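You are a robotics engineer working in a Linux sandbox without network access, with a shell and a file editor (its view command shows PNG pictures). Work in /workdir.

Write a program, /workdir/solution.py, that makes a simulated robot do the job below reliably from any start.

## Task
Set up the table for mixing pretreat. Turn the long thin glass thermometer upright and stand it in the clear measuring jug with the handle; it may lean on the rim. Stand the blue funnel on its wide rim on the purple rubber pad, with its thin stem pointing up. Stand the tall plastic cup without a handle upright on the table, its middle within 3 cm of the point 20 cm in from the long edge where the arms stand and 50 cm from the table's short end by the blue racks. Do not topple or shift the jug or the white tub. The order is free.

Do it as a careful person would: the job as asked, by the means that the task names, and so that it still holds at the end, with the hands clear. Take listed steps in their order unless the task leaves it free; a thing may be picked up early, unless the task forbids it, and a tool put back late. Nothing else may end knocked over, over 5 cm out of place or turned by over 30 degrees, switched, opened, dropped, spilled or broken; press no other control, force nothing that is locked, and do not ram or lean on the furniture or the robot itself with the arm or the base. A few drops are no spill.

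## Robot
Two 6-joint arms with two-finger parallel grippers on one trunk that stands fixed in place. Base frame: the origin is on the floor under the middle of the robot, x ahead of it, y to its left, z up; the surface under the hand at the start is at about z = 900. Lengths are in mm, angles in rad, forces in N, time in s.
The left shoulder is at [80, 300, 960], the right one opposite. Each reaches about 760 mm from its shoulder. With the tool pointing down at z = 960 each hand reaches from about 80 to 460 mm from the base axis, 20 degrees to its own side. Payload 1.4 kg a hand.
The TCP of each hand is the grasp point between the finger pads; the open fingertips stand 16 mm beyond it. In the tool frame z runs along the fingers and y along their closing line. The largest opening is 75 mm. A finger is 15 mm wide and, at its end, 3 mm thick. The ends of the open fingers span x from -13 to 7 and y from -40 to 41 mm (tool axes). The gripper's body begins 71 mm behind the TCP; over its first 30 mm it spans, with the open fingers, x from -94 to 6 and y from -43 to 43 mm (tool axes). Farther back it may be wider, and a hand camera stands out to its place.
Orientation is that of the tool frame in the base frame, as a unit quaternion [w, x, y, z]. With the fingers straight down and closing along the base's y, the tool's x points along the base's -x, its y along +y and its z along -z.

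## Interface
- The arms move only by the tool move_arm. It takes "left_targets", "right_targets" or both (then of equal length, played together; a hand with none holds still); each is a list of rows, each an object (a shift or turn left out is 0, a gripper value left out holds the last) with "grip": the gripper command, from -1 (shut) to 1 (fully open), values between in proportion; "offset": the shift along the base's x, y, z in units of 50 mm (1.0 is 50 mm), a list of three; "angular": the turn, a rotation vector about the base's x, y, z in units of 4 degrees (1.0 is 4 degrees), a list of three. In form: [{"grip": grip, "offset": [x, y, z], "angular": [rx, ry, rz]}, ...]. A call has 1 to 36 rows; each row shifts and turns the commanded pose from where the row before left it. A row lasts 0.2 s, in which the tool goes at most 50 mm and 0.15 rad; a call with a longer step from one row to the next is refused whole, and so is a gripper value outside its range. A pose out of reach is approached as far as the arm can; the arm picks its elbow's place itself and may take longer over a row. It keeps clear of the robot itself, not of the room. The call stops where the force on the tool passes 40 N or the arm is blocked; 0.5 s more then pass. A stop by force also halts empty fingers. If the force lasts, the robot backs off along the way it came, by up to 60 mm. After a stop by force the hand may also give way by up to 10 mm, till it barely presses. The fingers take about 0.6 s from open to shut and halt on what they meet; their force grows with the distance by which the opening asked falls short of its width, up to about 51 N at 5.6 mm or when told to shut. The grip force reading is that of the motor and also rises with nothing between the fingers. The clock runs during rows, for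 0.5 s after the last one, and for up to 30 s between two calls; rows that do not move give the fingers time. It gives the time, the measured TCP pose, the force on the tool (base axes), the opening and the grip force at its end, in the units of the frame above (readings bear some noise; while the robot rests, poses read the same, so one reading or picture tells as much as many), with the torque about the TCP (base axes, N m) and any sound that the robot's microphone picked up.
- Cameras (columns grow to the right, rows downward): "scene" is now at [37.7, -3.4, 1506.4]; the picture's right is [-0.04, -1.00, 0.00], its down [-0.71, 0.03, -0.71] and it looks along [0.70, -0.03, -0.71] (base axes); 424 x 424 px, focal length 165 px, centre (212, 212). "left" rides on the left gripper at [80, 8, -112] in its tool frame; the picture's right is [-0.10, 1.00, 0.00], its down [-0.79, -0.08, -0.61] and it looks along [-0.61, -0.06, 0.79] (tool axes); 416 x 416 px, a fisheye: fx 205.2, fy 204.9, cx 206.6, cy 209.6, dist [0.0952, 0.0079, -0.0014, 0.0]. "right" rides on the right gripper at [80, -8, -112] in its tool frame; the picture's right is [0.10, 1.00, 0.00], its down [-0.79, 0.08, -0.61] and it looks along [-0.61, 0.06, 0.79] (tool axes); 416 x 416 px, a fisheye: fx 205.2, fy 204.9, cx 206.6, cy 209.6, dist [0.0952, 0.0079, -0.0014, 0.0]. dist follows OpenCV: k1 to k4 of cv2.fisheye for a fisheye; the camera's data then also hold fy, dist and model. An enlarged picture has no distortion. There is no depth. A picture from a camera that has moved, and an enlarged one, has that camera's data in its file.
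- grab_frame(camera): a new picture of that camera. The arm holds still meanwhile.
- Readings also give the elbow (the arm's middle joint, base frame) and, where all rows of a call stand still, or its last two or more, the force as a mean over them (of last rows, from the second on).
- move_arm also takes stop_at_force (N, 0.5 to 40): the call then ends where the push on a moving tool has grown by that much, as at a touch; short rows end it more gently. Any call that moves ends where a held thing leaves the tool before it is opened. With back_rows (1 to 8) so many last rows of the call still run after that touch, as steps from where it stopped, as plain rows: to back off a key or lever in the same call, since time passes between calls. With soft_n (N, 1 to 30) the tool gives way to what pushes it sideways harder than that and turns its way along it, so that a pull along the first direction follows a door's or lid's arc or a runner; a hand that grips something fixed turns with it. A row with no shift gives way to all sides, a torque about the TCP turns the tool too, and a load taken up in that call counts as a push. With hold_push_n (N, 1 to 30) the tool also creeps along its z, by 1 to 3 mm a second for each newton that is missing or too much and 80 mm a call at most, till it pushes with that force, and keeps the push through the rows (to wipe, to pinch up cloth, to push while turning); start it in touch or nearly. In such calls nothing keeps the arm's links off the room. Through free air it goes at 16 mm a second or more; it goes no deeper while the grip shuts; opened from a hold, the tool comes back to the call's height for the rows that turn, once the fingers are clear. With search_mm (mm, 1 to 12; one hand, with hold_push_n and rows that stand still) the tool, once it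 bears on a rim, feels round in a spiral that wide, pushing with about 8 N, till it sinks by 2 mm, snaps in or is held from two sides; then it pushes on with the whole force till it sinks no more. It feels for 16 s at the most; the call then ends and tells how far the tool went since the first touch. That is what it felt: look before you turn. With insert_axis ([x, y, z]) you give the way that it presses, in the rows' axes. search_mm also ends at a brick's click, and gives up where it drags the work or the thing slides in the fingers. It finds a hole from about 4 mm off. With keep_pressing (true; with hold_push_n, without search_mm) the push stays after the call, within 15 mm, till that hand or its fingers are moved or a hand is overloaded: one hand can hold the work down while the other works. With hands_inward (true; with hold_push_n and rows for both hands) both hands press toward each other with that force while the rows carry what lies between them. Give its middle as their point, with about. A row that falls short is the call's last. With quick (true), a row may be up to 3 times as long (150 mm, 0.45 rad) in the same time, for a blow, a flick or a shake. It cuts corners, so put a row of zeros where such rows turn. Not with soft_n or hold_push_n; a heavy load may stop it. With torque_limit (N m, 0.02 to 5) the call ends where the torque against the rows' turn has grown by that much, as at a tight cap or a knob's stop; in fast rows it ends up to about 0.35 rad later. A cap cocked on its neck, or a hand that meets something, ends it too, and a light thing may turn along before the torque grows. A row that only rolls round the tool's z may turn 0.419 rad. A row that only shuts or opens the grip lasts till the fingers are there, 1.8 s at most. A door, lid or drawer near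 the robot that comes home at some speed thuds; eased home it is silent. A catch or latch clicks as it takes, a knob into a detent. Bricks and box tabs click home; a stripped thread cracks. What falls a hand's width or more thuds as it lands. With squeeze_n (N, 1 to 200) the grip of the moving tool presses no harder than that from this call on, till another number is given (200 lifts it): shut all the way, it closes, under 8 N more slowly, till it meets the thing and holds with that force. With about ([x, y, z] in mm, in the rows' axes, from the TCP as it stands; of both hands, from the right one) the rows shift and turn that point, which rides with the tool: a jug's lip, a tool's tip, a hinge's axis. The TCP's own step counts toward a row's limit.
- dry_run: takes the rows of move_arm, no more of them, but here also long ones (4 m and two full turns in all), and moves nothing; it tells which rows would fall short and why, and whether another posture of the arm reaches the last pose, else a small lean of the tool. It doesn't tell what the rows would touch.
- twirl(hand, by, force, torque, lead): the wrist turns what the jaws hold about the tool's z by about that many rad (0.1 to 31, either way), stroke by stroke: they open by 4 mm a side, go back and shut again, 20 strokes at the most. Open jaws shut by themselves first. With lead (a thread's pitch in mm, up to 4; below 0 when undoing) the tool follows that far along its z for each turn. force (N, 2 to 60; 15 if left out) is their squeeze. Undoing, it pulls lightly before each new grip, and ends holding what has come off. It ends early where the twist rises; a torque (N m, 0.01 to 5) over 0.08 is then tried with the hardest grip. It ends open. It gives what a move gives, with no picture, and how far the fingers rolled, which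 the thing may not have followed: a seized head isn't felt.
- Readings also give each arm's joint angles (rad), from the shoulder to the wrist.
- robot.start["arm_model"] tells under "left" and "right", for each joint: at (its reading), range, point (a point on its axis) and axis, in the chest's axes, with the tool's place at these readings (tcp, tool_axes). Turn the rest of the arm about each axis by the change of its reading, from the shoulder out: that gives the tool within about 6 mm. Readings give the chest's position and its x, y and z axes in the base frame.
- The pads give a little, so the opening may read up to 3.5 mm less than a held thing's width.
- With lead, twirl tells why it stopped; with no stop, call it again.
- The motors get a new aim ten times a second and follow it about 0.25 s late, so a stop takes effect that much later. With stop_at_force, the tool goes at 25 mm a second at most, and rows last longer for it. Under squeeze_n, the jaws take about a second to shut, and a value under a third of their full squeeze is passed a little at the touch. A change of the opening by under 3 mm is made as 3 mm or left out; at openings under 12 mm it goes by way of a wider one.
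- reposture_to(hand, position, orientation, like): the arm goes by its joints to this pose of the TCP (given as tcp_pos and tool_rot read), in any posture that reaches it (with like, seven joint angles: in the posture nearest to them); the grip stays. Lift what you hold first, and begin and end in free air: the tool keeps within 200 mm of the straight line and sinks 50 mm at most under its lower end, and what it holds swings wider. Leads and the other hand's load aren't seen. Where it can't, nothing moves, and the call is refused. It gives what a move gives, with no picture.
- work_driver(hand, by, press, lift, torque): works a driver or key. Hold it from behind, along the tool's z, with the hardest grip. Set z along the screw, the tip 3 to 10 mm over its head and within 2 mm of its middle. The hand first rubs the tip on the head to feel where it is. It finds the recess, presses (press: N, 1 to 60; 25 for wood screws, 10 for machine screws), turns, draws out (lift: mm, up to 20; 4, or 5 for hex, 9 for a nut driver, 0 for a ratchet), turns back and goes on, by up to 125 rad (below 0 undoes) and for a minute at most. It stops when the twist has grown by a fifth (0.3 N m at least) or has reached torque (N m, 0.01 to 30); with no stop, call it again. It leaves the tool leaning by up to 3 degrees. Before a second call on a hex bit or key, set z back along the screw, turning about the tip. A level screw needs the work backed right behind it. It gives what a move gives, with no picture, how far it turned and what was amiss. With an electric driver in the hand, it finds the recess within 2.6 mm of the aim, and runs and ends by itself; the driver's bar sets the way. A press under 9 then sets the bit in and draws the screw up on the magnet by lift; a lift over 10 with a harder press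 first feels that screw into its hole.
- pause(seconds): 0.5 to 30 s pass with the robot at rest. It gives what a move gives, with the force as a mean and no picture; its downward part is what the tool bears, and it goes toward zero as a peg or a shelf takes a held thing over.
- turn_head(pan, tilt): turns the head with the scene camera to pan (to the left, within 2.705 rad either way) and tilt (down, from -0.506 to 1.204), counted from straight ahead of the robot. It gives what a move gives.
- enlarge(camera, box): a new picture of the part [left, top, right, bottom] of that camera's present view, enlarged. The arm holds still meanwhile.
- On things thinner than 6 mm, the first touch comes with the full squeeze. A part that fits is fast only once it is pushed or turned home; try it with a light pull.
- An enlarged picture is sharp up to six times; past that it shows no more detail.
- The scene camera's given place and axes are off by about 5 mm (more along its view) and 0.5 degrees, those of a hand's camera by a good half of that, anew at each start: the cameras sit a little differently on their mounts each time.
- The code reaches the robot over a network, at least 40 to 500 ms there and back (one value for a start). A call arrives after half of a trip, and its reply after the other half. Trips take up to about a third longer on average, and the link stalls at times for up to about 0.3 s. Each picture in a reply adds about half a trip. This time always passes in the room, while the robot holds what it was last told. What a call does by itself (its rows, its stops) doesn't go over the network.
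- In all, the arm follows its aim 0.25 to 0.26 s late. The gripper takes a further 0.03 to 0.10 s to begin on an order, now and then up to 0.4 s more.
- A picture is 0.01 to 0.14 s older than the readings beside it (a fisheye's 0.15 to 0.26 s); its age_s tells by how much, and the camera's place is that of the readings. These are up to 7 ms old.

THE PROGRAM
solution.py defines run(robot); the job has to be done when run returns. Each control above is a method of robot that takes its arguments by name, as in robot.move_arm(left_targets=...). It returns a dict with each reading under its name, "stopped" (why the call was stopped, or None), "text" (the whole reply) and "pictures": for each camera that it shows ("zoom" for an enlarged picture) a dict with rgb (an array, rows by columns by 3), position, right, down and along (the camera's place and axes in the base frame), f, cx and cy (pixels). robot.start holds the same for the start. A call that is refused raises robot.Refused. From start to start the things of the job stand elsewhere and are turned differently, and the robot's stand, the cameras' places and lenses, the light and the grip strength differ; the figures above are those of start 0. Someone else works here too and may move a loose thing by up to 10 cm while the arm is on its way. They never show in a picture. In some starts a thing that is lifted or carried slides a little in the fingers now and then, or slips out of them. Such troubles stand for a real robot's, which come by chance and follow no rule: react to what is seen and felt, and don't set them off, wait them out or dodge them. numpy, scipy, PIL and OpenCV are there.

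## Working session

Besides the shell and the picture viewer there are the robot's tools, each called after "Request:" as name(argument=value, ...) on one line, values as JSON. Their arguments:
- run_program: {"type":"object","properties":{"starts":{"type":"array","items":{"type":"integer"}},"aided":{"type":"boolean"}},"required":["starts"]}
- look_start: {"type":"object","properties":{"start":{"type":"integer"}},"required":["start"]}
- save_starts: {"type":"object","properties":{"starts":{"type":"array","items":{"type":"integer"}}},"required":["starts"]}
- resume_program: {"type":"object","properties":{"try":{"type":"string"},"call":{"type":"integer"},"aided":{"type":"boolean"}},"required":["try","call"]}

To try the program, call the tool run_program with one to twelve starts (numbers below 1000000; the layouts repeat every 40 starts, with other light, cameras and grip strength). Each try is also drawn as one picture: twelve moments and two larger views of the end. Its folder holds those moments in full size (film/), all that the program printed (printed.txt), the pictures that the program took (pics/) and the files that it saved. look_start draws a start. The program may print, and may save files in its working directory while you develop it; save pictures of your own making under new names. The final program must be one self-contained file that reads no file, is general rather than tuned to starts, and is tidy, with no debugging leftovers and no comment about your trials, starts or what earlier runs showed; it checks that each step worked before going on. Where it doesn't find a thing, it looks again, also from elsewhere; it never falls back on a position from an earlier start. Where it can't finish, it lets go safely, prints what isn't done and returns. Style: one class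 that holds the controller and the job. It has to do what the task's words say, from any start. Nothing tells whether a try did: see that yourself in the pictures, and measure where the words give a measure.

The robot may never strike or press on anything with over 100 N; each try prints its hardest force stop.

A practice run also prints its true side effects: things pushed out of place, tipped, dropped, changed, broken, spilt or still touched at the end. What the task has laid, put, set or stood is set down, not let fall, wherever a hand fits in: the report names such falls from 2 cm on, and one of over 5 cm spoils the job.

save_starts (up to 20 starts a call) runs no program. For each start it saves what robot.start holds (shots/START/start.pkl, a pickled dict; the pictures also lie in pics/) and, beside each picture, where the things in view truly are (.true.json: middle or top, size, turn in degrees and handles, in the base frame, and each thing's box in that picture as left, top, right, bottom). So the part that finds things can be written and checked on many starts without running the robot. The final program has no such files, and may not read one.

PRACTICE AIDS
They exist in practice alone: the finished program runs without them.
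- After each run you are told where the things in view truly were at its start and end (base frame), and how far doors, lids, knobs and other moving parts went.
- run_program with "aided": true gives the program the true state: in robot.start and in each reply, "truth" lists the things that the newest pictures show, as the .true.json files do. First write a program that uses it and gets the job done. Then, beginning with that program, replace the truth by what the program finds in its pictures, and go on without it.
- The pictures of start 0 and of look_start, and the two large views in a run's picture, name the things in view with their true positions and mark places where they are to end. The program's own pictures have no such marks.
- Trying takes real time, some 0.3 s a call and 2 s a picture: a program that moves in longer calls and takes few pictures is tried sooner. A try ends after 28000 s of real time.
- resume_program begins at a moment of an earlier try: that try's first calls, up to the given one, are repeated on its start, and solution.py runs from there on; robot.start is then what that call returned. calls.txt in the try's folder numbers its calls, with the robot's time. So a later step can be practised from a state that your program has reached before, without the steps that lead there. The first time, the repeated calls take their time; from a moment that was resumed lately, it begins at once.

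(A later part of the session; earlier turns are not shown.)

```bash
cd /workdir && cat src/f_move.py src/h_job.py
```

```text
    # ------------------------------------------------------------------ moving

    def read_pose(self, hand):
        w, x, y, z = self.reading[hand + '_tool_rot']
        pose = self.shift(self.reading[hand + '_tcp_pos'])
        pose[:3, :3] = Rotation.from_quat([x, y, z, w]).as_matrix()
        return pose

    def read_joints(self, hand):
        a, mirror = self.reading[hand + '_joint angles'], -SIDE[hand]
        return np.array([mirror * a[0], a[1], a[3], a[4], mirror * (a[5] - np.pi / 2), mirror * a[6]])

    def true_joints(self, hand):
        return self.read_joints(hand) + self.play[hand]

    def true_pose(self, hand):
        return self.tool_pose(hand, self.true_joints(hand))

    @staticmethod
    def steps(poses):
        """The shifts and the turns (rotation vectors) from each pose to the next."""
        turns = Rotation.from_matrix(poses[1:, :3, :3] @ np.swapaxes(poses[:-1, :3, :3], 1, 2))
        return np.diff(poses[:, :3, 3], axis=0), turns.as_rotvec()

    def between(self, a, b, share):
        """The pose that lies this share of the way from a to b."""
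        (offset,), (twist,) = self.steps(np.array([a, b]))
        pose = self.shift(a[:3, 3] + share * offset)
        pose[:3, :3] = Rotation.from_rotvec(share * twist).as_matrix() @ a[:3, :3]
        return pose

    def send(self, hand, rows, **options):
        self.reading = self.robot.move_arm(**{hand + '_targets': rows}, **options)
        if self.reading['stopped'] or 'out of reach' in self.reading['text']:
            self.aim[hand] = self.read_pose(hand)
            raise self.Trouble(f"the {hand} arm stopped: {self.reading['stopped'] or 'out of reach'}")

    def command(self, hand, poses, pace):
        """Leads the commanded pose through these poses, with a soft start and end, at that share of the top speed."""
        poses = np.array([self.aim[hand], *poses])
        offsets, twists = self.steps(poses)
        lengths = np.maximum(np.linalg.norm(offsets, axis=1) / 50, np.linalg.norm(twists, axis=1) / 0.15) + 1e-9
        marks = np.append(0, lengths.cumsum())
        count = int(1.35 * marks[-1] / pace) + 1
        times = np.linspace(0, 1, count + 1)
        progress = times - 0.33 * np.sin(2 * np.pi * times) / (2 * np.pi)
        at = np.interp(marks[-1] * progress, marks, np.arange(len(poses)))
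        legs = np.minimum(at.astype(int), len(poses) - 2)
        stops = np.array([self.between(poses[k], poses[k + 1], t - k) for k, t in zip(legs, at)])
        rows = [{'offset': (offset / 50).tolist(), 'angular': (np.degrees(twist) / 4).tolist()}
                for offset, twist in zip(*self.steps(stops))]
        self.aim[hand] = poses[-1]
        for first in range(0, count, 36):
            self.send(hand, rows[first:first + 36])

    def follow(self, hand, path, pace):
        """Moves along a path of true joint angles, leading the joints by a part of what friction holds them back."""
        if path is None:
            raise self.Trouble(f'no clear way for the {hand} arm')
        lead, aims = np.zeros(6), []
        for before, q in zip(path, path[1:]):
            lead = np.clip(lead + q - before, -0.6 * JOINT_FRICTION, 0.6 * JOINT_FRICTION)
            aims.append(np.clip(q - self.play[hand] + lead, JOINT_LOW - 0.02, JOINT_HIGH + 0.02))
        self.command(hand, self.tool_pose(hand, np.array(aims)), pace)

    def reachable(self, hand, pose):
        return not np.isnan(self.joints_for(hand, pose)[0])

    def attainable(self, hand, pose):
        """The pose or, where it lies just beyond the arm, one close by that the arm gets to."""
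        for back in (0, 3, -3, 6, -6, 10, -10, 15, -15):
            if self.reachable(hand, self.drawn_back(hand, pose, 0, back)):
                return self.drawn_back(hand, pose, 0, back)
        raise self.Trouble(f'a pose is beyond the {hand} arm')

    def slide(self, hand, pose, pace=0.25):
        """Moves the tool straight to a true pose nearby."""
        start, pose = self.true_pose(hand), self.attainable(hand, pose)
        path = self.joints_for(hand, np.array([self.between(start, pose, share) for share in np.linspace(0.1, 1, 10)]))
        self.follow(hand, np.vstack([self.true_joints(hand), path[~np.isnan(path[:, 0])]]), pace)

    def settle(self, hand, pose, tolerance=2.0, tries=4):
        """Moves to a true pose nearby, and nudges each joint that friction leaves short of it."""
        pose = self.attainable(hand, pose)
        self.slide(hand, pose)
        wanted = self.joints_for(hand, pose)
        for _ in range(tries):
            if np.linalg.norm((self.true_pose(hand) - pose)[:3, 3]) < tolerance:
                break
            short = wanted - self.true_joints(hand)
            short -= FLEX * short[2] * np.clip(2.5 - 2.5 * wanted[2], 0, 1)
            aim = np.nan_to_num(self.joints_for(hand, self.aim[hand]) - self.read_joints(hand))
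            way = np.sign(short) * (np.abs(short) > 0.0012)
            lead = np.where(way != 0, short + way * np.maximum(aim * way, 0.6 * JOINT_FRICTION), aim)
            aims = np.clip(self.read_joints(hand) + lead, JOINT_LOW - 0.02, JOINT_HIGH + 0.02)
            self.command(hand, [self.tool_pose(hand, aims)], 0.25)

    def open_to(self, hand, opening):
        self.send(hand, [{'grip': 2 * opening / MAX_OPENING - 1}, {}], squeeze_n=200)

    def shut(self, hand, force):
        self.send(hand, [{'grip': -1}] + [{}] * 6, squeeze_n=force)

    def width(self, hand):
        return self.reading[hand + '_width']

    def fix_aim(self, hand):
        """Commands the pose that the hand is at outright, so that the commanded pose is known again."""
        pose = self.tool_pose(hand, self.read_joints(hand))
        x, y, z, w = Rotation.from_matrix(pose[:3, :3]).as_quat()
        self.reading = self.robot.reposture_to(hand=hand, position=pose[:3, 3].tolist(), orientation=[w, x, y, z])
        self.aim[hand] = pose

    def empty_path(self, hand, end):
        """Joint angles that take the empty hand from where it is to that posture, or None."""
        return self.free_path(hand, self.true_joints(hand), end, self.obstacles(self.scene), self.width(hand))

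    def go_home(self, hand):
        """Takes the empty hand up and out of the way."""
        path = self.empty_path(hand, self.home(hand))
        if path is None:
            q = self.true_joints(hand)
            back = self.joints_for(hand, self.drawn_back(hand, self.true_pose(hand), 50, 50))
            path = self.through([q, q if np.isnan(back[0]) else back, np.append(q[0], HOME[1:]), self.home(hand)], 0.04)
        self.follow(hand, path, 0.9)
        self.fix_aim(hand)

    def wake(self):
        """Folds both arms back from the table and swings them out of the scene camera's view."""
        for hand in SIDE:
            self.open_to(hand, 20)
            pose = self.read_pose(hand)
            if pose[2, 3] < 1000:
                self.command(hand, [self.drawn_back(hand, pose, 10, 45)], 0.6)
            start = self.read_joints(hand)
            shapes = [np.array([start[0], *shape, 0, 0]) for shape in (*FOLDED, HOME[1:4])]
            self.follow(hand, self.through([start, *shapes, self.home(hand)], 0.04), 0.9)
            self.fix_aim(hand)

    # ------------------------------------------------------------------ the job

    def within_reach(self, transfer, end):
        """Whether the arm, with the play that it has, gets to the transfer's poses at that end ('from' or 'to')."""
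        name, hand = transfer['name'], transfer['hand']
        in_jug = end == 'to' and self.stands(name, transfer['place'])
        poses = self.key_poses(name, hand, transfer[end], transfer['grip'], in_jug)
        return all(self.reachable(hand, pose) for pose in poses)

    def revise(self, transfer):
        """Chooses the hand's grip anew, now that the play of its joints is known."""
        name, hand, place = transfer['name'], transfer['hand'], transfer['place']
        source, target = self.site(name, self.scene[name], self.scene), self.site(name, place, self.scene)
        options = [option for option in self.transfers(name, source, target, place) if option['hand'] == hand]
        if not options:
            raise self.Trouble(f'the {hand} hand has no room for a grip')
        transfer.update(options[0])

    def locate(self, name, hand, doubt):
        """Finds a thing with the hand's camera, and by it where the hand truly is; the origin of the thing's frame."""
        sight = self.sight_rod(hand, doubt) if name == 'rod' else self.sight_upright(hand, name, doubt)
        if sight is None:
            raise self.Trouble(f'the {hand} hand does not see the {name} where it was')
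        self.play[hand], self.scene[name] = sight
        return self.scene[name][0] if name == 'rod' else self.scene[name]

    def come_near(self, name, hand, pose, opening):
        """Takes the empty hand to short of a pose, where it sees the thing and clears it even if that was moved."""
        offsets = [(35, 35), (30, 50), (25, 70), (60, 50), (90, 50), (120, 50), (120, 80), (10, 20), (0, 0)]
        if name == 'rod':
            offsets[:0] = (25, -5), (15, 0)
        lookouts = self.joints_for(hand, np.array([self.drawn_back(hand, pose, up, back) for up, back in offsets]))
        self.open_to(hand, opening)
        for margin in (MAY_MOVE, 0):
            widened = self.cylinders_of(name, self.scene[name]) + [0, 0, margin, 0, 0]
            cylinders = np.vstack([self.obstacles(self.scene), widened])
            for q in lookouts[self.clearance(hand, lookouts, cylinders, opening) > 0]:
                path = self.free_path(hand, self.true_joints(hand), q, cylinders, opening)
                if path is not None:
                    return self.follow(hand, path, 0.9)
        raise self.Trouble(f'no clear way for the {hand} arm')

    def line_up(self, transfer):
        """Brings the open hand before the thing, guided by its camera; the pose in which to shut it."""
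        name, hand, looks = transfer['name'], transfer['hand'], 0
        for attempt in range(7):
            if looks == 0:
                waiting = self.approach(name, hand, transfer['from'] @ transfer['grip'])
                self.come_near(name, hand, waiting, OPENING[name])
            transfer['from'][:3, 3] = self.locate(name, hand, 0.2 if looks else 0.35 if attempt else 0.7)
            looks += 1
            pose = transfer['from'] @ transfer['grip']
            waiting = self.approach(name, hand, pose)
            if not (self.within_reach(transfer, 'from') and self.within_reach(transfer, 'to')):
                self.revise(transfer)
                looks = 0
            elif looks > 1 and np.linalg.norm((self.true_pose(hand) - waiting)[:3, 3]) < 6:
                return pose
            else:
                self.settle(hand, waiting, 3.0, 2)
        raise self.Trouble(f'the {hand} hand cannot line up with the {name}')

    def touch_down(self, hand, pose):
        """Lowers the tool over a pose till the fingertips or their load bear lightly on something; whether they do."""
        for depth in range(0, 43, 6):
            before = self.true_pose(hand)[2, 3]
            self.slide(hand, self.shift(-depth * UP) @ pose, 0.1)
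            height = self.true_pose(hand)[2, 3]
            if height > pose[2, 3] - depth + 5 and before - height < 1.5:
                return True
        return False

    def straddle_rod(self, transfer, pose):
        """Sets the fingertips on the table on both sides of the thermometer, and notes where along it they are."""
        hand = transfer['hand']
        self.settle(hand, self.shift(14 * UP) @ pose, 2.5, 2)
        if not self.touch_down(hand, pose):
            raise self.Trouble("the fingers don't find the table")
        height = self.true_pose(hand)[2, 3]
        slopes = (self.tool_pose(hand, self.true_joints(hand) + 0.001 * PLAY_MODES)[:, 2, 3] - height) / 0.001
        self.play[hand] = self.strayed(hand, slopes * (pose[2, 3] - height) / (slopes @ slopes))
        transfer['from'][:3, 3] = self.locate('rod', hand, 0.3)
        along, across, _ = (np.linalg.inv(transfer['from']) @ self.true_pose(hand) - transfer['grip'])[:3, 3]
        if abs(across) > OPENING['rod'] / 2 - ROD_RADIUS:
            raise self.Trouble('the thermometer is not between the fingers')
        transfer['seen grip'] = self.shift([along, 0, 0]) @ transfer['grip']

    def pick(self, transfer):
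        """Takes the thing and lifts it a little."""
        name, hand = transfer['name'], transfer['hand']
        pose = self.line_up(transfer)
        transfer['near'] = True
        if name == 'rod':
            self.straddle_rod(transfer, pose)
        else:
            self.settle(hand, pose, 1.5)
            transfer['seen grip'] = np.linalg.inv(transfer['from']) @ self.true_pose(hand)
        self.shut(hand, SQUEEZE[name])
        transfer['held'] = True
        self.settle(hand, self.lifted(name, hand, transfer['from'] @ transfer['grip']), 5.0, 2)
        self.check_hold(transfer)

    def check_hold(self, transfer):
        """Makes sure that the thing is in the hand, and notes how it sits there."""
        name, hand = transfer['name'], transfer['hand']
        seen = None if name == 'rod' else self.sight_held(hand, name, transfer['seen grip'])
        if self.width(hand) < 3 and (seen is None or name != 'cup'):
            transfer['held'] = False
            raise self.Trouble(f'the {name} is not in the hand')
        if seen is not None:
            transfer['seen grip'] = seen

    def carry(self, transfer):
        """Takes the lifted thing to above its new place."""
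        name, hand, place = transfer['name'], transfer['hand'], transfer['place']
        if not self.within_reach(transfer, 'to'):
            in_jug = self.stands(name, place)
            frames = self.frames_in_jug(place[0]) if in_jug else self.frames_at(name, place)
            cylinders = self.obstacles(self.scene, name)
            (cost,), (transfer['to'],) = self.rate(name, hand, frames, transfer['grip'][None], cylinders, in_jug)
            if not np.isfinite(cost):
                raise self.Trouble(f'the {hand} hand has no room to set it down')
        path = self.carry_path(transfer, self.scene)
        self.follow(hand, path, CARRY_PACE[name])
        transfer['way back'] = path[::-1]
        self.check_hold(transfer)

    def resting_pose(self, transfer, frame):
        """The tool pose that rests the held thing on its place, as upright as the arm can hold it there."""
        name, hand, grip = transfer['name'], transfer['hand'], transfer['seen grip']
        radius = PROFILE[name][0][0] if name in PROFILE else 0.0
        for share in (1.0, 0.7, 0.4, 0.0):
            pose = self.between(frame @ transfer['grip'], frame @ grip, share)
            thing = pose @ np.linalg.inv(grip)
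            pose = self.shift(frame[:3, 3] + radius * np.hypot(*thing[:2, 2]) * UP - thing[:3, 3]) @ pose
            q = self.joints_for(hand, self.shift(np.outer([-2, 14], UP)) @ pose)
            if self.clearance(hand, q, self.obstacles(self.scene, name), OPENING[name]).min() > 0:
                break
        return pose

    def set_down(self, transfer, frame):
        """Lowers the thing onto the table or the pad, and lets go."""
        hand, pose = transfer['hand'], self.resting_pose(transfer, frame)
        self.settle(hand, self.shift(14 * UP) @ pose, 3.0, 1)
        self.touch_down(hand, pose)
        self.let_go(transfer)

    def release(self, transfer, opening):
        """Eases off, so that the arm doesn't spring down on the thing, and opens the hand."""
        hand = transfer['hand']
        self.command(hand, [self.read_pose(hand)], 0.25)
        transfer['held'] = False
        self.open_to(hand, opening)

    def let_go(self, transfer):
        """Opens the hand and draws it off the thing."""
        name, hand = transfer['name'], transfer['hand']
        self.release(transfer, OPENING[name])
        self.settle(hand, self.approach(name, hand, self.true_pose(hand)), 6.0, 2)
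        transfer['near'] = False

    def stand_in_jug(self, transfer):
        """Lowers the thermometer into the jug under the scene camera's eye, and lets it lean on the rim."""
        hand, frame = transfer['hand'], transfer['to'].copy()
        outward = ROD_OFF_MIDDLE * self.unit(frame[:3, 0] * [1, 1, 0])

        def pose_for(height, share):
            frame[:3, 3] = self.scene['jug'] + (JUG_FLOOR + height) * UP + share * outward
            pose = frame @ transfer['seen grip']
            if not self.reachable(hand, pose):
                pose = self.true_pose(hand)
                pose = self.shift(frame[:3, 3] - (pose @ np.linalg.inv(transfer['seen grip']))[:3, 3]) @ pose
            return pose

        if swing := self.sight_swing(hand, transfer['seen grip']):
            transfer['swing'] = swing
            raise self.Trouble('the thermometer has swung round in the fingers')
        self.sight_again('jug', hand)
        for look in range(5):
            transfer['seen grip'], marks = self.sight_held_rod(hand, transfer['seen grip'], False)
            pose = pose_for(OVER_JUG, 0.0)
            error = (self.true_pose(hand) @ np.linalg.inv(transfer['seen grip']) - frame)[:3]
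            if marks and np.hypot(*error[:2, 3]) < 7 + 3 * look and np.linalg.norm(error[:, 0]) < 0.05 + 0.02 * look:
                break
            self.settle(hand, pose, 3.0, 2)
        else:
            raise self.Trouble('the thermometer does not come over the middle of the jug')
        transfer['way back'] = np.vstack([self.true_joints(hand), transfer['way back']])
        self.settle(hand, pose_for(22, 0.4), 3.0, 1)
        if not self.touch_down(hand, pose_for(4, 0.4)) or self.width(hand) < 3:
            raise self.Trouble("the thermometer does not come down on the jug's floor")
        self.command(hand, [self.read_pose(hand)], 0.25)
        height = (self.true_pose(hand) @ np.linalg.inv(transfer['seen grip']))[2, 3] - TABLE_Z - JUG_FLOOR
        felt_grip = self.shift([height, 0, 0]) @ transfer['seen grip']
        transfer['seen grip'], marks = self.sight_held_rod(hand, felt_grip, True)
        share = 1.0 if marks == 2 else 0.7
        self.slide(hand, self.shift(14 * UP) @ self.true_pose(hand))
        self.settle(hand, pose_for(10, share), 2.0, 2)
        self.settle(hand, pose_for(0, share), 2.0, 2)
        self.release(transfer, 14)
        transfer['near'] = False
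        for opening in (24, MAX_OPENING):
            self.open_to(hand, opening)
        ways = [self.true_pose(hand) @ self.shift([0, 0, -back]) for back in (100, 85, 65, 45)]
        self.slide(hand, next((way for way in ways if self.reachable(hand, way)), ways[0]), 0.4)

    def swing_rod(self, transfer, frame):
        """Takes the held thermometer to a frame, if there is a clear way; whether it did."""
        hand, grip = transfer['hand'], transfer['seen grip']
        path = self.low_path(hand, self.true_joints(hand), self.joints_for(hand, frame @ grip),
                             self.obstacles(self.scene, 'rod'), self.load('rod', grip))
        if path is not None:
            self.follow(hand, path, 0.6)
            transfer['way back'] = np.vstack([path[::-1], *transfer.get('way back', ())])
        return path is not None

    def rake(self, transfer):
        """Draws a thing that the fingers don't reach nearer with the held thermometer."""
        name, hand = transfer['raked'], transfer['hand']
        _, (rake,) = self.rate_rakes(name, hand, transfer['seen grip'][None])
        if rake is None or not self.swing_rod(transfer, rake[0][0]):
            raise self.Trouble(f'it does not get behind the {name}')
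        track, _, place = rake
        if self.sight_again(name, hand) > 12:
            raise self.Trouble(f'the {name} has moved')
        transfer['seen grip'], marks = self.sight_held_rod(hand, transfer['seen grip'], False)
        if not marks:
            raise self.Trouble('it does not show in the hand')
        for frame, pace in zip(track, (0.25, 0.25, 0.12, 0.15, 0.25)):
            self.slide(hand, frame @ transfer['seen grip'], pace)
        self.scene[name] = place

    def lay_aside(self, transfer):
        """Lays the held thermometer back where it was or, if there is no room now, on another free place."""
        hand, cylinders = transfer['hand'], self.obstacles(self.scene, 'rod')
        for place in itertools.chain([self.scene['rod']], self.stopovers('rod', self.scene)):
            (cost,), (frame,) = self.rate('rod', hand, self.frames_at('rod', place), transfer['grip'][None], cylinders)
            fits = np.isfinite(cost) and self.room_for('rod', place, self.scene) > 0
            if fits and self.swing_rod(transfer, self.lifted('rod', hand, frame)):
                transfer['place'] = place
                return self.set_down(transfer, frame)
        raise self.Trouble('there is no free place for it')

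    def lay_swung(self, transfer):
        """Lays a thermometer that has swung in the fingers on a free place; whether there was a way to one."""
        hand, grip, swing = transfer['hand'], transfer['seen grip'], transfer['swing']
        cylinders, load = self.obstacles(self.scene, 'rod'), self.load('rod', self.swung(grip, swing))
        for place, q in itertools.islice(self.descents(hand, grip, swing), 12):
            path = self.low_path(hand, self.true_joints(hand), q[0], cylinders, load)
            if path is not None:
                self.follow(hand, path, 0.6)
                self.follow(hand, self.through(q, 0.04), 0.25)
                self.set_down(transfer, self.frames_at('rod', place)[0])
                return True
        return False

    def put_back(self, transfer):
        """Returns a thing that is still in the hand to where it was taken."""
        name, hand = transfer['name'], transfer['hand']
        if 'swing' in transfer and self.lay_swung(transfer):
            return
        if 'way back' in transfer:
            self.follow(hand, self.through([self.true_joints(hand), *transfer['way back']], 0.04), CARRY_PACE[name])
        self.set_down(transfer, transfer['from'])

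    def recover(self, transfer):
        """After trouble: sets down what is still held, frees the fingers and takes the hand home."""
        name, hand = transfer['name'], transfer['hand']
        if transfer.get('held'):
            slipped = 'left the tool' in str(self.reading['stopped'])
            if self.width(hand) > 3 or (name == 'cup' and not slipped):     # its wall can be too thin to be felt
                self.back_out(self.put_back, transfer)
            elif name != 'rod':
                landed = self.true_pose(hand) @ np.linalg.inv(transfer['seen grip'])
                self.scene[name] = np.append(landed[:2, 3], TABLE_Z)
        if transfer.get('near'):
            self.back_out(self.let_go, transfer)
        self.back_out(self.go_home, hand)

    def back_out(self, step, subject):
        try:
            step(subject)
        except self.mishaps as trouble:
            print(f'While backing out: {trouble}')

    def make(self, transfer):
        """Takes one thing to its new place; after trouble, that grip and those near it are trusted less."""
        name, hand = transfer['name'], transfer['hand']
        try:
            self.pick(transfer)
            if 'raked' in transfer:
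                self.rake(transfer)
                self.lay_aside(transfer)
            elif self.stands(name, transfer['place']):
                self.carry(transfer)
                self.stand_in_jug(transfer)
            else:
                self.carry(transfer)
                self.set_down(transfer, transfer['to'])
            self.scene[name] = transfer['place']
            self.laid[name].append(transfer['place'])
            self.go_home(hand)
        except self.mishaps as trouble:
            print(f'Moving the {name}: {trouble}')
            apart = np.linalg.norm((self.grips[name] - transfer['grip'])[:, :3, 3], axis=1)
            self.mistrust[name, hand] += 0.7 * (apart < 15)
            self.mistrust[name, hand][transfer['number']] += 0.8
            self.recover(transfer)

    def draw_nearer(self, sweep):
        """Sweeps a far thing a little nearer, guided by the hand's camera."""
        name, hand, side = sweep['name'], sweep['hand'], sweep['side']
        try:
            self.come_near(name, hand, sweep['poses'][0], 0)
            for look in range(2):
                self.locate(name, hand, 0.2 if look else 0.7)
                sweep = self.best_sweep(name, hand, (side,))
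                if sweep is None:
                    self.sweep_limit[name] = self.remoteness(self.scene[name])[0] - 8
                    raise self.Trouble(f'the {hand} hand does not get beside it')
                self.slide(hand, sweep['poses'][look])
            for pose, pace in zip(sweep['poses'][2:], (0.1, 0.12, 0.3)):
                self.slide(hand, pose, pace)
            self.go_home(hand)
        except self.mishaps as trouble:
            print(f'Drawing the {name} nearer: {trouble}')
            self.recover({'name': name, 'hand': hand})

    def choose(self, names):
        """The next transfer for these things; the thermometer stays out of the jug while it may be needed as a rake."""
        far = tuple(name for name in names if name in FAR and self.remoteness(self.scene[name])[0] > FAR[name] + 10)
        if far and 'rod' in names:
            others = tuple(name for name in names if name not in (*far, 'rod'))
            if transfer := self.next_rake(far) or self.next_transfer(others):
                return transfer
        return self.next_transfer(names)

    def work(self):
        """Makes one step after the other, with a new look at the table after each."""
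        transfers, sweeps = dict.fromkeys(TASKS, MAX_TRANSFERS), dict.fromkeys(FAR, MAX_SWEEPS)
        gauged = {hand: self.gauge(hand) for hand in SIDE}
        while True:
            self.play = dict(gauged)
            self.survey()
            names = tuple(name for name in TASKS if transfers[name] > 0 and name in self.scene
                          and not self.is_done(name))
            if sweep := self.next_sweep([name for name in names if sweeps.get(name)]):
                sweeps[sweep['name']] -= 1
                self.draw_nearer(sweep)
            elif transfer := self.choose(names):
                transfers[transfer['name']] -= 1
                self.make(transfer)
            else:
                return

    def run(self):
        try:
            self.wake()
            self.face_table()
            self.work()
        except self.mishaps as trouble:
            print(f'Giving up: {trouble}')
        undone = [text for name, text in TASKS.items() if not self.is_done(name)]
        print('Not done: ' + '; '.join(undone) if undone else 'The table is set.')


def run(robot):
    PretreatTable(robot).run()
```

```bash
cd /workdir && cat src/g_look.py; cat dev/t58.py; cat dev/trace.py
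```

```text
    # ------------------------------------------------------------------ looking

    def enlarged(self, middle, size):
        """A square of the scene camera's picture, enlarged."""
        width = self.lens['hidden'].shape[0]
        size = int(np.clip(size, 72, width))
        left, top = (int(np.clip(m - size / 2, 0, width - size)) for m in middle)
        reply = self.robot.enlarge(camera='scene', box=[left, top, left + size, top + size])
        return self.as_view(reply['pictures']['zoom'])

    def close_up(self, points):
        """The scene camera's view of these points."""
        pixels = self.project(self.displaced(self.lens, self.head_error), points)
        view = self.enlarged((pixels.min(0) + pixels.max(0)) / 2, np.ptp(pixels, axis=0).max() + 16)
        return self.displaced(view, self.head_error)

    def view_round(self, foot, radius, height):
        """The scene camera's view of an upright cylinder."""
        ring = foot + radius * self.heading(np.arange(8) * np.pi / 4)
        return self.close_up(np.vstack([ring, ring + height * UP]))

    def overview(self, rows):
        """The scene camera's view of the whole work area, put together from that many rows of enlargements."""
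        focal, centre = self.lens['focal'][0], self.lens['centre']
        size, span = 0.87 * focal / rows ** 0.8, min(2.4 * focal, 2 * centre[0])
        columns = sorted(np.linspace(-1, 1, int(span / size + 1.15)) * (span - size) / 2, key=abs)
        return self.stitch([self.enlarged(centre + [u, v], size)
                            for v in np.linspace(-1, 1, rows) * (0.87 * focal - size) / 2 for u in columns])

    def hand_view(self, hand):
        """The hand camera's view, placed by the readings, with the gripper marked as hidden."""
        view = self.as_view(self.robot.grab_frame(camera=hand)['pictures'][hand])
        half = self.width(hand) / 2
        tip = [(7, 0, 16), (-6, 0, 16), (7, 3, 16), (7, 0, -8), (7, 6, -8), (-20, 0, -8), (-20, 6, -8)]
        root = tip[3:] + [(7, 2, -70), (7, 25, -45), (7, 25, -75), (-94, 2, -62), (-94, 25, -62)]
        parts = [(np.array(part) + [0, half, 0]) * [1, side, 1] for part in (tip, root) for side in (1, -1)]
        body = np.array([(x, y, z) for x, z in ((8, -58), (-20, -160), (40, -160)) for y in np.linspace(-62, 62, 5)])
        return self.masked(view, *(self.apply(self.read_pose(hand), part) for part in (*parts, body)))

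    def strayed(self, hand, modes):
        """The play of the joints, changed by so much in each of its modes."""
        return self.play[hand] + modes @ PLAY_MODES

    def as_read(self, hand, modes):
        """What takes true points to where the readings would put them, if the play is changed that way."""
        q = self.read_joints(hand)
        return self.tool_pose(hand, q) @ np.linalg.inv(self.tool_pose(hand, q + self.strayed(hand, modes)))

    def moved(self, pose, points, tangents):
        return self.apply(pose, points), tangents @ np.swapaxes(pose[..., :3, :3], -1, -2)

    def best_fit(self, view, outlines, guesses, model, spread, prior, width=4.0):
        """Fits a model from the few guesses whose outlines the picture supports best, seeking edges that far."""
        def oddness(x):
            return 0.004 * np.sum(((x - prior) / spread) ** 2, -1)

        merits, fits = self.support(view, *outlines, 0.9 + width / 4.5) - oddness(guesses), []
        for _ in range(int(width) - 1):
            start = guesses[merits.argmax()]
            merits[np.abs((guesses - start) / spread).max(1) < 0.6] = -1
            fits.append(self.fit_edges(model, start, spread, [*np.arange(width, 1.5, -1), 1.5, 1.2, 1.2], prior))
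        return max(fits, key=lambda fit: fit[1][0] + 0.1 * sum(fit[1][1:]) - oddness(fit[0]))

    @staticmethod
    def strewn(prior, spread, count):
        """Parameter sets that are strewn round the prior."""
        return prior + spread * np.random.default_rng(0).normal(size=(count, len(prior)))

    def sight_upright(self, hand, name, doubt):
        """From the hand camera's view of the cup or funnel: the play of the joints and its foot, or None.

        Where the hand missed it before and the scene camera still shows it, a fainter outline will do.
        """
        view, foot = self.hand_view(hand), self.scene[name]
        edges = [(points[::2], tangents[::2]) for points, tangents in self.table_edges(self.corner, self.inward)[1:]]

        def outline(x):
            eye = self.apply(np.linalg.inv(self.as_read(hand, x[:6])), view['eye'][None])[0]
            return self.outline(name, foot, eye - np.append(x[6:], 0), 3)

        def parts(x, held):
            back = self.as_read(hand, x[..., :6])
            thing = self.moved(back @ self.shift(x[..., 6:] @ np.eye(2, 3)), *outline(held))
            return [thing] + [self.moved(back, *edge) for edge in edges]

        prior, spread = np.zeros(8), np.append([doubt] * 6, [5 * doubt + 1.5] * 2)
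        guesses = self.strewn(prior, spread, int(5000 * doubt))
        outlines = [np.concatenate(column, 1) for column in zip(*parts(guesses, prior))]
        x, merits = self.best_fit(view, outlines, guesses, lambda x, held: [(view, *part) for part in parts(x, held)],
                                  spread, prior, 3 + 5 * doubt)
        faint = any(np.linalg.norm(foot - place) < 15 for place in self.missed[name])
        if merits[0] > SIGHT_MERIT[name] * (0.8 if faint else 1.0):
            return self.strayed(hand, x[:6]), foot + np.append(x[6:], 0)
        self.missed[name].append(foot)
        return None

    def sight_rod(self, hand, doubt):
        """From the hand camera's view of the thermometer: the play of the joints and its place, or None."""
        view, (end, way) = self.hand_view(hand), self.scene['rod']
        axis, tangents = (np.vstack([part, part]) for part in self.segment(end + 25 * way, end + 270 * way, 5))
        across = np.outer(np.repeat([1, -1], len(axis) // 2), self.unit(np.cross(way, view['eye'] - end)))

        def placed(x):
            return self.as_read(hand, x[..., :6]) @ self.shift(x[..., 6:8] @ np.eye(2, 3))

        def marks(x):
            return self.apply(placed(x), end + np.outer([BULB_AT, COLLAR_AT], way))

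        def shaft(u):
            x = by_marks + u @ leeway
            return self.moved(placed(x), axis + (SHAFT_RADIUS + x[..., 8, None, None]) * across, tangents)

        by_marks, leeway, seen = self.fit_marks(view, marks, np.append([doubt] * 6, [4, 4, 0.7]), 30)
        prior, spread = np.zeros(9), np.ones(9)
        guesses = self.strewn(prior, spread, 4000)
        u, (merit,) = self.best_fit(view, shaft(guesses), guesses, lambda u, _: [(view, *shaft(u))], spread, prior)
        shaft_shows = merit > SIGHT_MERIT['rod']
        x = by_marks + u @ leeway * shaft_shows
        return (self.strayed(hand, x[:6]), (end + np.append(x[6:8], 0), way)) if seen or shaft_shows else None

    def sight_held(self, hand, name, grip):
        """The grip in which the hand camera sees the cup or funnel, or None if it doesn't see it in the hand."""
        view, tool = self.hand_view(hand), self.read_pose(hand)

        def frame(x):
            swing = self.shift(x[..., :3]) @ self.turn(1, x[..., 3]) @ self.turn(0, x[..., 4])
            return tool @ np.linalg.inv(grip) @ self.shift(grip[:3, 3]) @ swing @ self.shift(-grip[:3, 3])

        def outline(x):
            return self.outline(name, np.zeros(3), self.apply(np.linalg.inv(frame(x)), view['eye'][None])[0], 3)

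        def model(x, held):
            return [(view, *self.moved(frame(x), *outline(held)))]

        fits = []
        for swing in (0.03, 0.3):
            guesses = np.array(list(itertools.product((-8, -4, 0, 4, 8), (-3, 0, 3), np.arange(-24, 7, 3),
                                                      swing * np.linspace(-2.5, 2.5, 11), (-0.06, 0, 0.06))), float)
            fits.append(self.best_fit(view, self.moved(frame(guesses), *outline(np.zeros(5))), guesses, model,
                                      np.array([5, 3, 8, swing, 0.05]), np.zeros(5)))
            if fits[0][1][0] > 0.7:
                break
        x, merits = fits[-1] if fits[-1][1][0] > fits[0][1][0] + 0.15 else fits[0]
        seen = np.linalg.inv(frame(x)) @ tool
        tip = self.apply(seen, np.array([[6.5, 0, 16.0]]))[0]
        return seen if merits[0] > SIGHT_MERIT[name] and tip[2] < PROFILE[name][-1][1] + 4 else None

    def without_arm(self, view, hand):
        """The scene camera's view with a hand and its forearm marked as hidden."""
        corners = np.array(list(itertools.product((-0.85, 0.85), repeat=3)))
        elbow, forearm, _, tool = self.links(hand, self.true_joints(hand))
        centres = self.apply(tool, HAND_BALLS[:, :3])
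        balls = [centre + radius * corners for centre, radius in zip(centres, HAND_BALLS[:, 3])]
        return self.masked(view, np.vstack([link[:3, 3] + ARM_RADIUS * corners for link in (elbow, forearm)]), *balls)

    def sight_again(self, name, hand):
        """Makes sure with the scene camera where the jug, the cup or the funnel stands; how far from where it was.

        Where glare swallows the thing, the last survey holds.
        """
        before = self.scene[name]
        view = self.without_arm(self.view_round(before, 150, 145), hand)
        foot, merit = self.fit_upright(view, name, before)
        if name == 'funnel' and merit < 0.5:
            foot = self.find_funnel(view, self.scene.get('pad'))
        elif name != 'funnel' and self.rank_places(view, name, foot[None])[0] < 0.45:
            foot = self.find_vessel(view, name, [], before)
        if foot is not None:
            self.scene[name] = foot
        elif np.median(view['rgb']) < GLARE:
            raise self.Trouble(f'the {name} is not where it was')
        return np.linalg.norm(self.scene[name] - before)

    def sight_held_rod(self, hand, grip, in_jug):
        """The grip in which the scene camera sees the held thermometer, and how many of its two marks show."""
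        tool = self.true_pose(hand)

        def frame(x):
            swing = self.shift(x[:3]) @ self.turn(1, x[3]) @ self.turn(2, x[4])
            return tool @ np.linalg.inv(grip) @ self.shift([grip[0, 3], 0, 0]) @ swing @ self.shift([-grip[0, 3], 0, 0])

        def marks(x):
            return self.apply(frame(x), np.outer([BULB_AT, COLLAR_AT], [1, 0, 0]))

        margins = 45 * np.vstack([np.eye(3), -np.eye(3)])
        view = self.close_up(np.vstack([marks(np.zeros(5)) + margin for margin in margins]))
        if in_jug:
            x, _, seen = self.fit_marks(view, marks, np.array([1.5, 7, 7, 0.02, 0.02]), 22, 'pale red')
        else:
            x, _, seen = self.fit_marks(view, marks, np.array([7, 5, 5, 0.1, 0.1]), 55)
        return np.linalg.inv(frame(x)) @ tool, len(seen)

    def sight_swing(self, hand, grip):
        """How far the scene camera sees the held thermometer swung in the fingers; 0 if its bulb doesn't show."""
        swings = np.radians(np.arange(-14.0, 125.0))
        frames = self.true_pose(hand) @ np.linalg.inv(self.swung(grip, swings))
        bulbs = (frames @ self.shift([BULB_AT, 0, 0]))[:, :3, 3]
        view = self.close_up(np.vstack([bulbs + 20 * UP, bulbs - 20 * UP]))
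        scales = view['focal'][0] / np.linalg.norm(bulbs - view['eye'], axis=1)
        weights = np.zeros(len(swings))
        for strength, pixels in self.patches(view, 'red'):
            misses = np.linalg.norm(self.project(view, bulbs) - pixels.mean(0), axis=1) / scales
            likeness = np.minimum(strength / scales ** 2, 10) * (len(pixels) < 300 * scales ** 2)
            weights = np.maximum(weights, likeness * np.exp(-2 * (misses / 45) ** 2))
        near = (swings < MAX_SWING - 0.05) & (weights > 0.5 * weights.max())
        return swings[weights.argmax()] if weights.max() > 2 and not near.any() else 0.0

    def aim_head(self, pan):
        self.reading = self.robot.turn_head(pan=float(pan), tilt=self.head_tilt)
        self.lens = self.as_view(self.robot.grab_frame(camera='scene')['pictures']['scene'])

    def face_table(self):
        """Aims the head at the table and finds its edges."""
        for tilt, rows in ((0.81, 1), (0.81, 2), (0.73, 2), (0.89, 2)):
            self.head_tilt = tilt
            self.aim_head(0)
            if self.find_table(self.overview(rows)):
                return
        raise self.Trouble('the table does not show')

    def view_from(self, hand, bearing):
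        """The hand camera's view from high over the near edge, or None if there is no room for the hand there.

        The table's edges in that view tell the play of the joints.
        """
        lookout = np.array([bearing, *LOOKOUT, 0, 0])
        path = self.empty_path(hand, lookout)
        if path is None or self.clearance(hand, lookout, self.obstacles(self.scene), self.width(hand)) < 15:
            return None
        self.follow(hand, path, 0.9)
        view, edges = self.hand_view(hand), self.table_edges(self.corner, self.inward)

        def parts(x):
            return [self.moved(self.as_read(hand, x), *edge) for edge in edges]

        prior, spread = np.zeros(6), np.ones(6)
        guesses = self.strewn(prior, spread, 6000)
        outlines = [np.concatenate(column, 1) for column in zip(*parts(guesses))]
        x, merits = self.best_fit(view, outlines, guesses, lambda x, _: [(view, *part) for part in parts(x)],
                                  spread, prior, 6)
        if min(merits[0], merits[2]) > 0.4:
            self.play[hand] = self.strayed(hand, x)
        (eye,), axes = self.moved(np.linalg.inv(self.as_read(hand, prior)), view['eye'][None], view['axes'])
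        return dict(view, eye=eye, axes=axes)

    def gauge(self, hand):
        """The play of an arm's joints."""
        self.view_from(hand, -0.15 * SIDE[hand])
        self.go_home(hand)
        return self.play[hand]

    def take_stock(self, view):
        """Adds to the scene what it lacks and the view shows."""
        for name in THINGS:
            feet = {other: foot for other, foot in self.scene.items() if other in PROFILE}
            if name in self.scene:
                continue
            if name == 'pad':
                place = self.find_pad(view)
            elif name == 'rod':
                place = self.find_lying_rod(view)
            elif name == 'funnel':
                place = self.find_funnel(view, self.scene.get('pad'))
            else:
                place = self.find_vessel(self.without(view, feet), name, feet.values())
            if place is not None:
                self.scene[name] = place

    def look_in_jug(self, view=None):
        """Adds the thermometer to a scene that lacks it, if it stands in the jug."""
        if 'jug' in self.scene and 'rod' not in self.scene:
            view = view or self.view_round(self.scene['jug'], 120, ROD_LENGTH)
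            place = self.find_standing_rod(view, self.scene['jug'])
            if place is not None:
                self.scene['rod'] = self.scene['jug'], place[1]

    def look_over(self, rows):
        """Adds to the scene what the scene camera shows; pad, jug and tub may stay hidden once they were seen."""
        if len(self.scene) < len(THINGS):
            self.take_stock(self.displaced(self.overview(rows), self.head_error))
            for name in self.last_seen.keys() - TASKS.keys():
                self.scene.setdefault(name, self.last_seen[name])
            self.look_in_jug()
            if 'jug' in self.scene and 'rod' not in self.scene:
                self.aim_head(0.6 * np.arctan2(self.scene['jug'][1], self.scene['jug'][0]))
                self.look_in_jug()
                self.aim_head(0)

    def survey(self):
        """Looks at the whole table; for what doesn't show, more closely, then with the hands' cameras, then again."""
        self.last_seen.update(self.scene)
        self.scene = {}
        self.look_over(1)
        self.look_over(2)
        for hand in SIDE:
            if len(self.scene) < len(THINGS):
                for bearing in (0.1, -0.4, -0.9):
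                    if view := self.view_from(hand, SIDE[hand] * bearing):
                        self.take_stock(view)
                        self.look_in_jug(view)
                self.go_home(hand)
        self.look_over(2)

    def is_done(self, name):
        place = self.scene.get(name)
        if place is None:
            return False
        if name == 'cup':
            return np.linalg.norm(place - self.on_table(SPOT_IN, SPOT_ALONG)) < 21
        if name == 'funnel':
            return 'pad' in self.scene and self.pad_gap(self.scene['pad'], place) < -24
        return self.stands(name, place)

# lay-down of a swung thermometer: is there a place and a path?
exec(open('dev/t56.py').read().split("def one(seed)")[0])
def one(seed):
    J,rng=start(seed); got=[]
    choose=J.choose
    class Done(Exception): pass
    def spy(names):
        t=choose(names)
        if t and 'raked' not in t and J.stands(t['name'],t['place']): got.append(t); raise Done
        return t
    J.choose=spy
    try: play(J,rng,99,0)
    except Done: pass
    if not got: return '%d none'%seed
    t=got[0]; h,g=t['hand'],t['grip']; q0=J.joints_for(h,J.key_poses('rod',h,t['to'],g,True)[2]); o=[]
    cyl=J.obstacles(J.scene,'rod')
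    for s in (20,45,70,95):
        t0=time.time(); sw=np.radians(s); load=J.load('rod',J.swung(g,sw)); r='NO'
        for k,(place,q) in enumerate(itertools.islice(J.descents(h,g,sw),12)):
            p=J.low_path_(h,q0,q[0],cyl,load)
            if p is not None:
                F=J.tool_pose(h,q[0])@np.linalg.inv(J.swung(g,sw)); r='k%d z%d b%d e%d'%(k,F[2,3]-900,np.degrees(np.arcsin(F[2,0])),J.edge_gap(place[0]+150*place[1])); break
        o.append('%d:%s %.0fs'%(s,r,time.time()-t0))
    return '%d %s at%d t%d fl%d | '%(seed,h[0],g[0,3],np.degrees(np.arctan2(-g[2,2],g[0,2])),g[1,1]<0)+' | '.join(o)
if __name__=='__main__':
    with Pool(2) as p:
        for r in p.imap_unordered(one,range(int(sys.argv[1]),int(sys.argv[2]))): print(r,flush=True)


import pickle, copy, time as _time
_STATES = []
np.set_printoptions(precision=1, suppress=True, linewidth=200)
_LOG = []; _VIEWS = []
def log(*a): _LOG.append(' '.join(str(x) for x in a))
class Spy:
    def __init__(s, r): s._r = r; s.n = 0; s.truth = {}
    def __getattr__(s, k):
        v = getattr(s._r, k)
        if k in ('start', 'Refused'): return v
        def f(**kw):
            s.n += 1; o = v(**kw)
            if o.get('truth'): s.truth.update({t['name']: t for t in o['truth']})
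            return o
        return f
NAMES = {'cup': 'plastic cup', 'funnel': 'funnel', 'rod': 'lab thermometer', 'jug': 'measuring jug', 'pad': 'rubber pad'}
_JOINTS = []
class Traced(PretreatTable):
    fits = []
    def command(s, h, poses, pace):
        q0 = s.read_joints(h); super().command(h, poses, pace); p = s.play[h]; s.play[h] = 0 * p; _JOINTS.append((s.robot.n, h, q0, s.joints_for(h, s.aim[h]), s.read_joints(h), s.reading[h + '_contact_force'], s.width(h))); s.play[h] = p
    def tr(s, n):
        t = s.robot.truth.get(NAMES[n]); return '' if t is None else 'TRUE %s y%s t%s z%s' % (t['centre'], t.get('yaw'), t.get('tilt'), t.get('foot_top_z'))
    def L(s, *a): log('#%d %.0fs' % (s.robot.n, s.reading['clock']), *a)
    def survey(s):
        super().survey(); s.L('SURVEY', {k: (v if isinstance(v, np.ndarray) else np.hstack([v[0], 100 * v[1]])).round().astype(int).tolist() for k, v in s.scene.items()}, [n for n in TASKS if s.is_done(n)])
    def make(s, t):
        g = t['grip']; s.L('MAKE', t['name'], t['hand'], 'cost %.1f tilt %.0f' % (t['cost'], np.degrees(np.arcsin(-g[2, 2]))), g[:3, 3], 'to', np.hstack(t['place'])); super().make(t)
    def draw_nearer(s, t):
        s.L('SWEEP', t['name'], t['hand'], t['side'], 'worth %.0f' % (t['worth'] / 70), 'D %.0f' % np.hypot(*(s.scene[t['name']] - s.mount(t['hand']))[:2])); super().draw_nearer(t)
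    def view_from(s, h, b):
        v = super().view_from(h, b); s.L('  gauge', h, np.degrees(s.play[h]), (np.array(s.fit[1]) * 100).round()); return v
    def revise(s, t):
        a = t['number']; super().revise(t); s.L('  REVISE', a, t['number'], 'cost %.1f' % t['cost'])
    def best_fit(s, view, outlines, starts, model, *a):
        x, m = super().best_fit(view, outlines, starts, model, *a); s.fit = x, m; s.fits.append((x, m))
        _VIEWS.append((s.robot.n, (view['rgb'] - 12).clip(0, 255).astype(np.uint8), view['hidden'], np.vstack([s.project(v, p) for v, p, _ in model(x, x)]))); return x, m
    def fit_marks(s, view, marks, spread, *a):
        x, lee, m = super().fit_marks(view, marks, spread, *a); s.fit = x, m; s.seen = m
        if view['dist'] is None: _VIEWS.append((s.robot.n, (view['rgb'] - 12).clip(0, 255).astype(np.uint8), view['hidden'], s.project(view, np.vstack([marks(x), marks(0 * x)]))))
        return x, lee, m
    def sight_upright(s, h, n, d):
        a = s.true_pose(h); r = super().sight_upright(h, n, d); x, m = s.fit
        s.L('  sight', np.degrees(s.strayed(h, x[:6])), x[6:], (np.array(m) * 100).round(), 'tcp moves', (s.tool_pose(h, s.read_joints(h) + s.strayed(h, x[:6])) - a)[:3, 3], s.tr(n)); return r
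    def sight_rod(s, h, d):
        a = s.true_pose(h); r = super().sight_rod(h, d); x, m = s.fit
        p = s.play[h] if r is None else r[0]; s.L('  sight', np.degrees(p), 'NONE' if r is None else (r[1][0] - s.scene['rod'][0])[:2], s.seen, (np.array(m) * 100).round(), 'tcp moves', (s.tool_pose(h, s.read_joints(h) + p) - a)[:3, 3], s.tr('rod')); return r
    def sight_held(s, h, n, g):
        s.fits = []; r = super().sight_held(h, n, g); f = s.true_pose(h) @ np.linalg.inv(g if r is None else r)
        s.L('  held', *[np.r_[x[:3], np.degrees(x[3:]), 100 * m[0]].round().astype(int) for x, m in s.fits], r is not None, 'foot', f[:3, 3], 'tilt %.0f' % np.degrees(np.arccos(f[2, 2])), 'w', s.width(h), s.tr(n)); return r
    def sight_again(s, n, h):
        a = s.scene[n]; r = super().sight_again(n, h); s.L('  %s at' % n, s.scene[n][:2], s.scene[n][:2] - a[:2], s.tr(n)); return r
    def sight_swing(s, h, g):
        r = super().sight_swing(h, g); s.L('  swing %.0f' % np.degrees(r), s.tr('rod')); return r
    def lay_swung(s, t):
        s.L('  LAY SWUNG'); r = super().lay_swung(t); s.L('  laid', r); return r
    def rake(s, t):
        s.L('  RAKE', t['raked']); super().rake(t); s.L('  raked to', s.scene[t['raked']])
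    def sight_held_rod(s, h, g, j):
        r = super().sight_held_rod(h, g, j); x, m = s.fit; f = s.true_pose(h) @ np.linalg.inv(r[0])
        s.L('  rod', x[:3], np.degrees(x[3:]), r[1], 'end-jug', f[:3, 3] - s.scene['jug'], 'way', f[:2, 0] * 100, 'mid', f[:3, 3] + 150 * f[:3, 0], s.tr('rod')[:27]); return r
    def settle(s, h, p, *a):
        n = s.robot.n; super().settle(h, p, *a); s.L('    settle', p[:3, 3], 'err', (s.true_pose(h) - p)[:3, 3], 'calls', s.robot.n - n, )
    def touch_down(s, h, p):
        n = s.robot.n; r = super().touch_down(h, p); s.L('    touch', r, p[:3, 3], 'err', (s.true_pose(h) - p)[:3, 3], 'calls', s.robot.n - n); return r
    def shut(s, h, f):
        super().shut(h, f); s.L('  shut w', s.width(h), s.reading[h + '_gripper_force'])
    def hand_view(s, h):
        v = super().hand_view(h); _STATES.append((s.robot.n, h, dict(v, rgb=v['rgb'].astype(np.float16)), copy.deepcopy({k: getattr(s, k) for k in ('scene', 'play', 'corner', 'inward')}), {k: x for k, x in s.reading.items() if k != 'pictures'})); return v
    def recover(s, t):
        s.L('RECOVER', s.reading['stopped'], [l for l in s.reading['text'].split('\n') if 'reach' in l]); super().recover(t)
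def print(*a, _p=print):
    log('PRINT', *a); _p(*a)
def run(robot, job=None):
    try: (job or Traced.run)(Traced(Spy(robot)))
    finally:
        open('log.txt', 'w').write('\n'.join(_LOG) + '\n'); pickle.dump(_VIEWS, open('views.pkl', 'wb')); pickle.dump(_JOINTS, open('joints.pkl', 'wb')); pickle.dump(_STATES, open('states.pkl', 'wb'))
```

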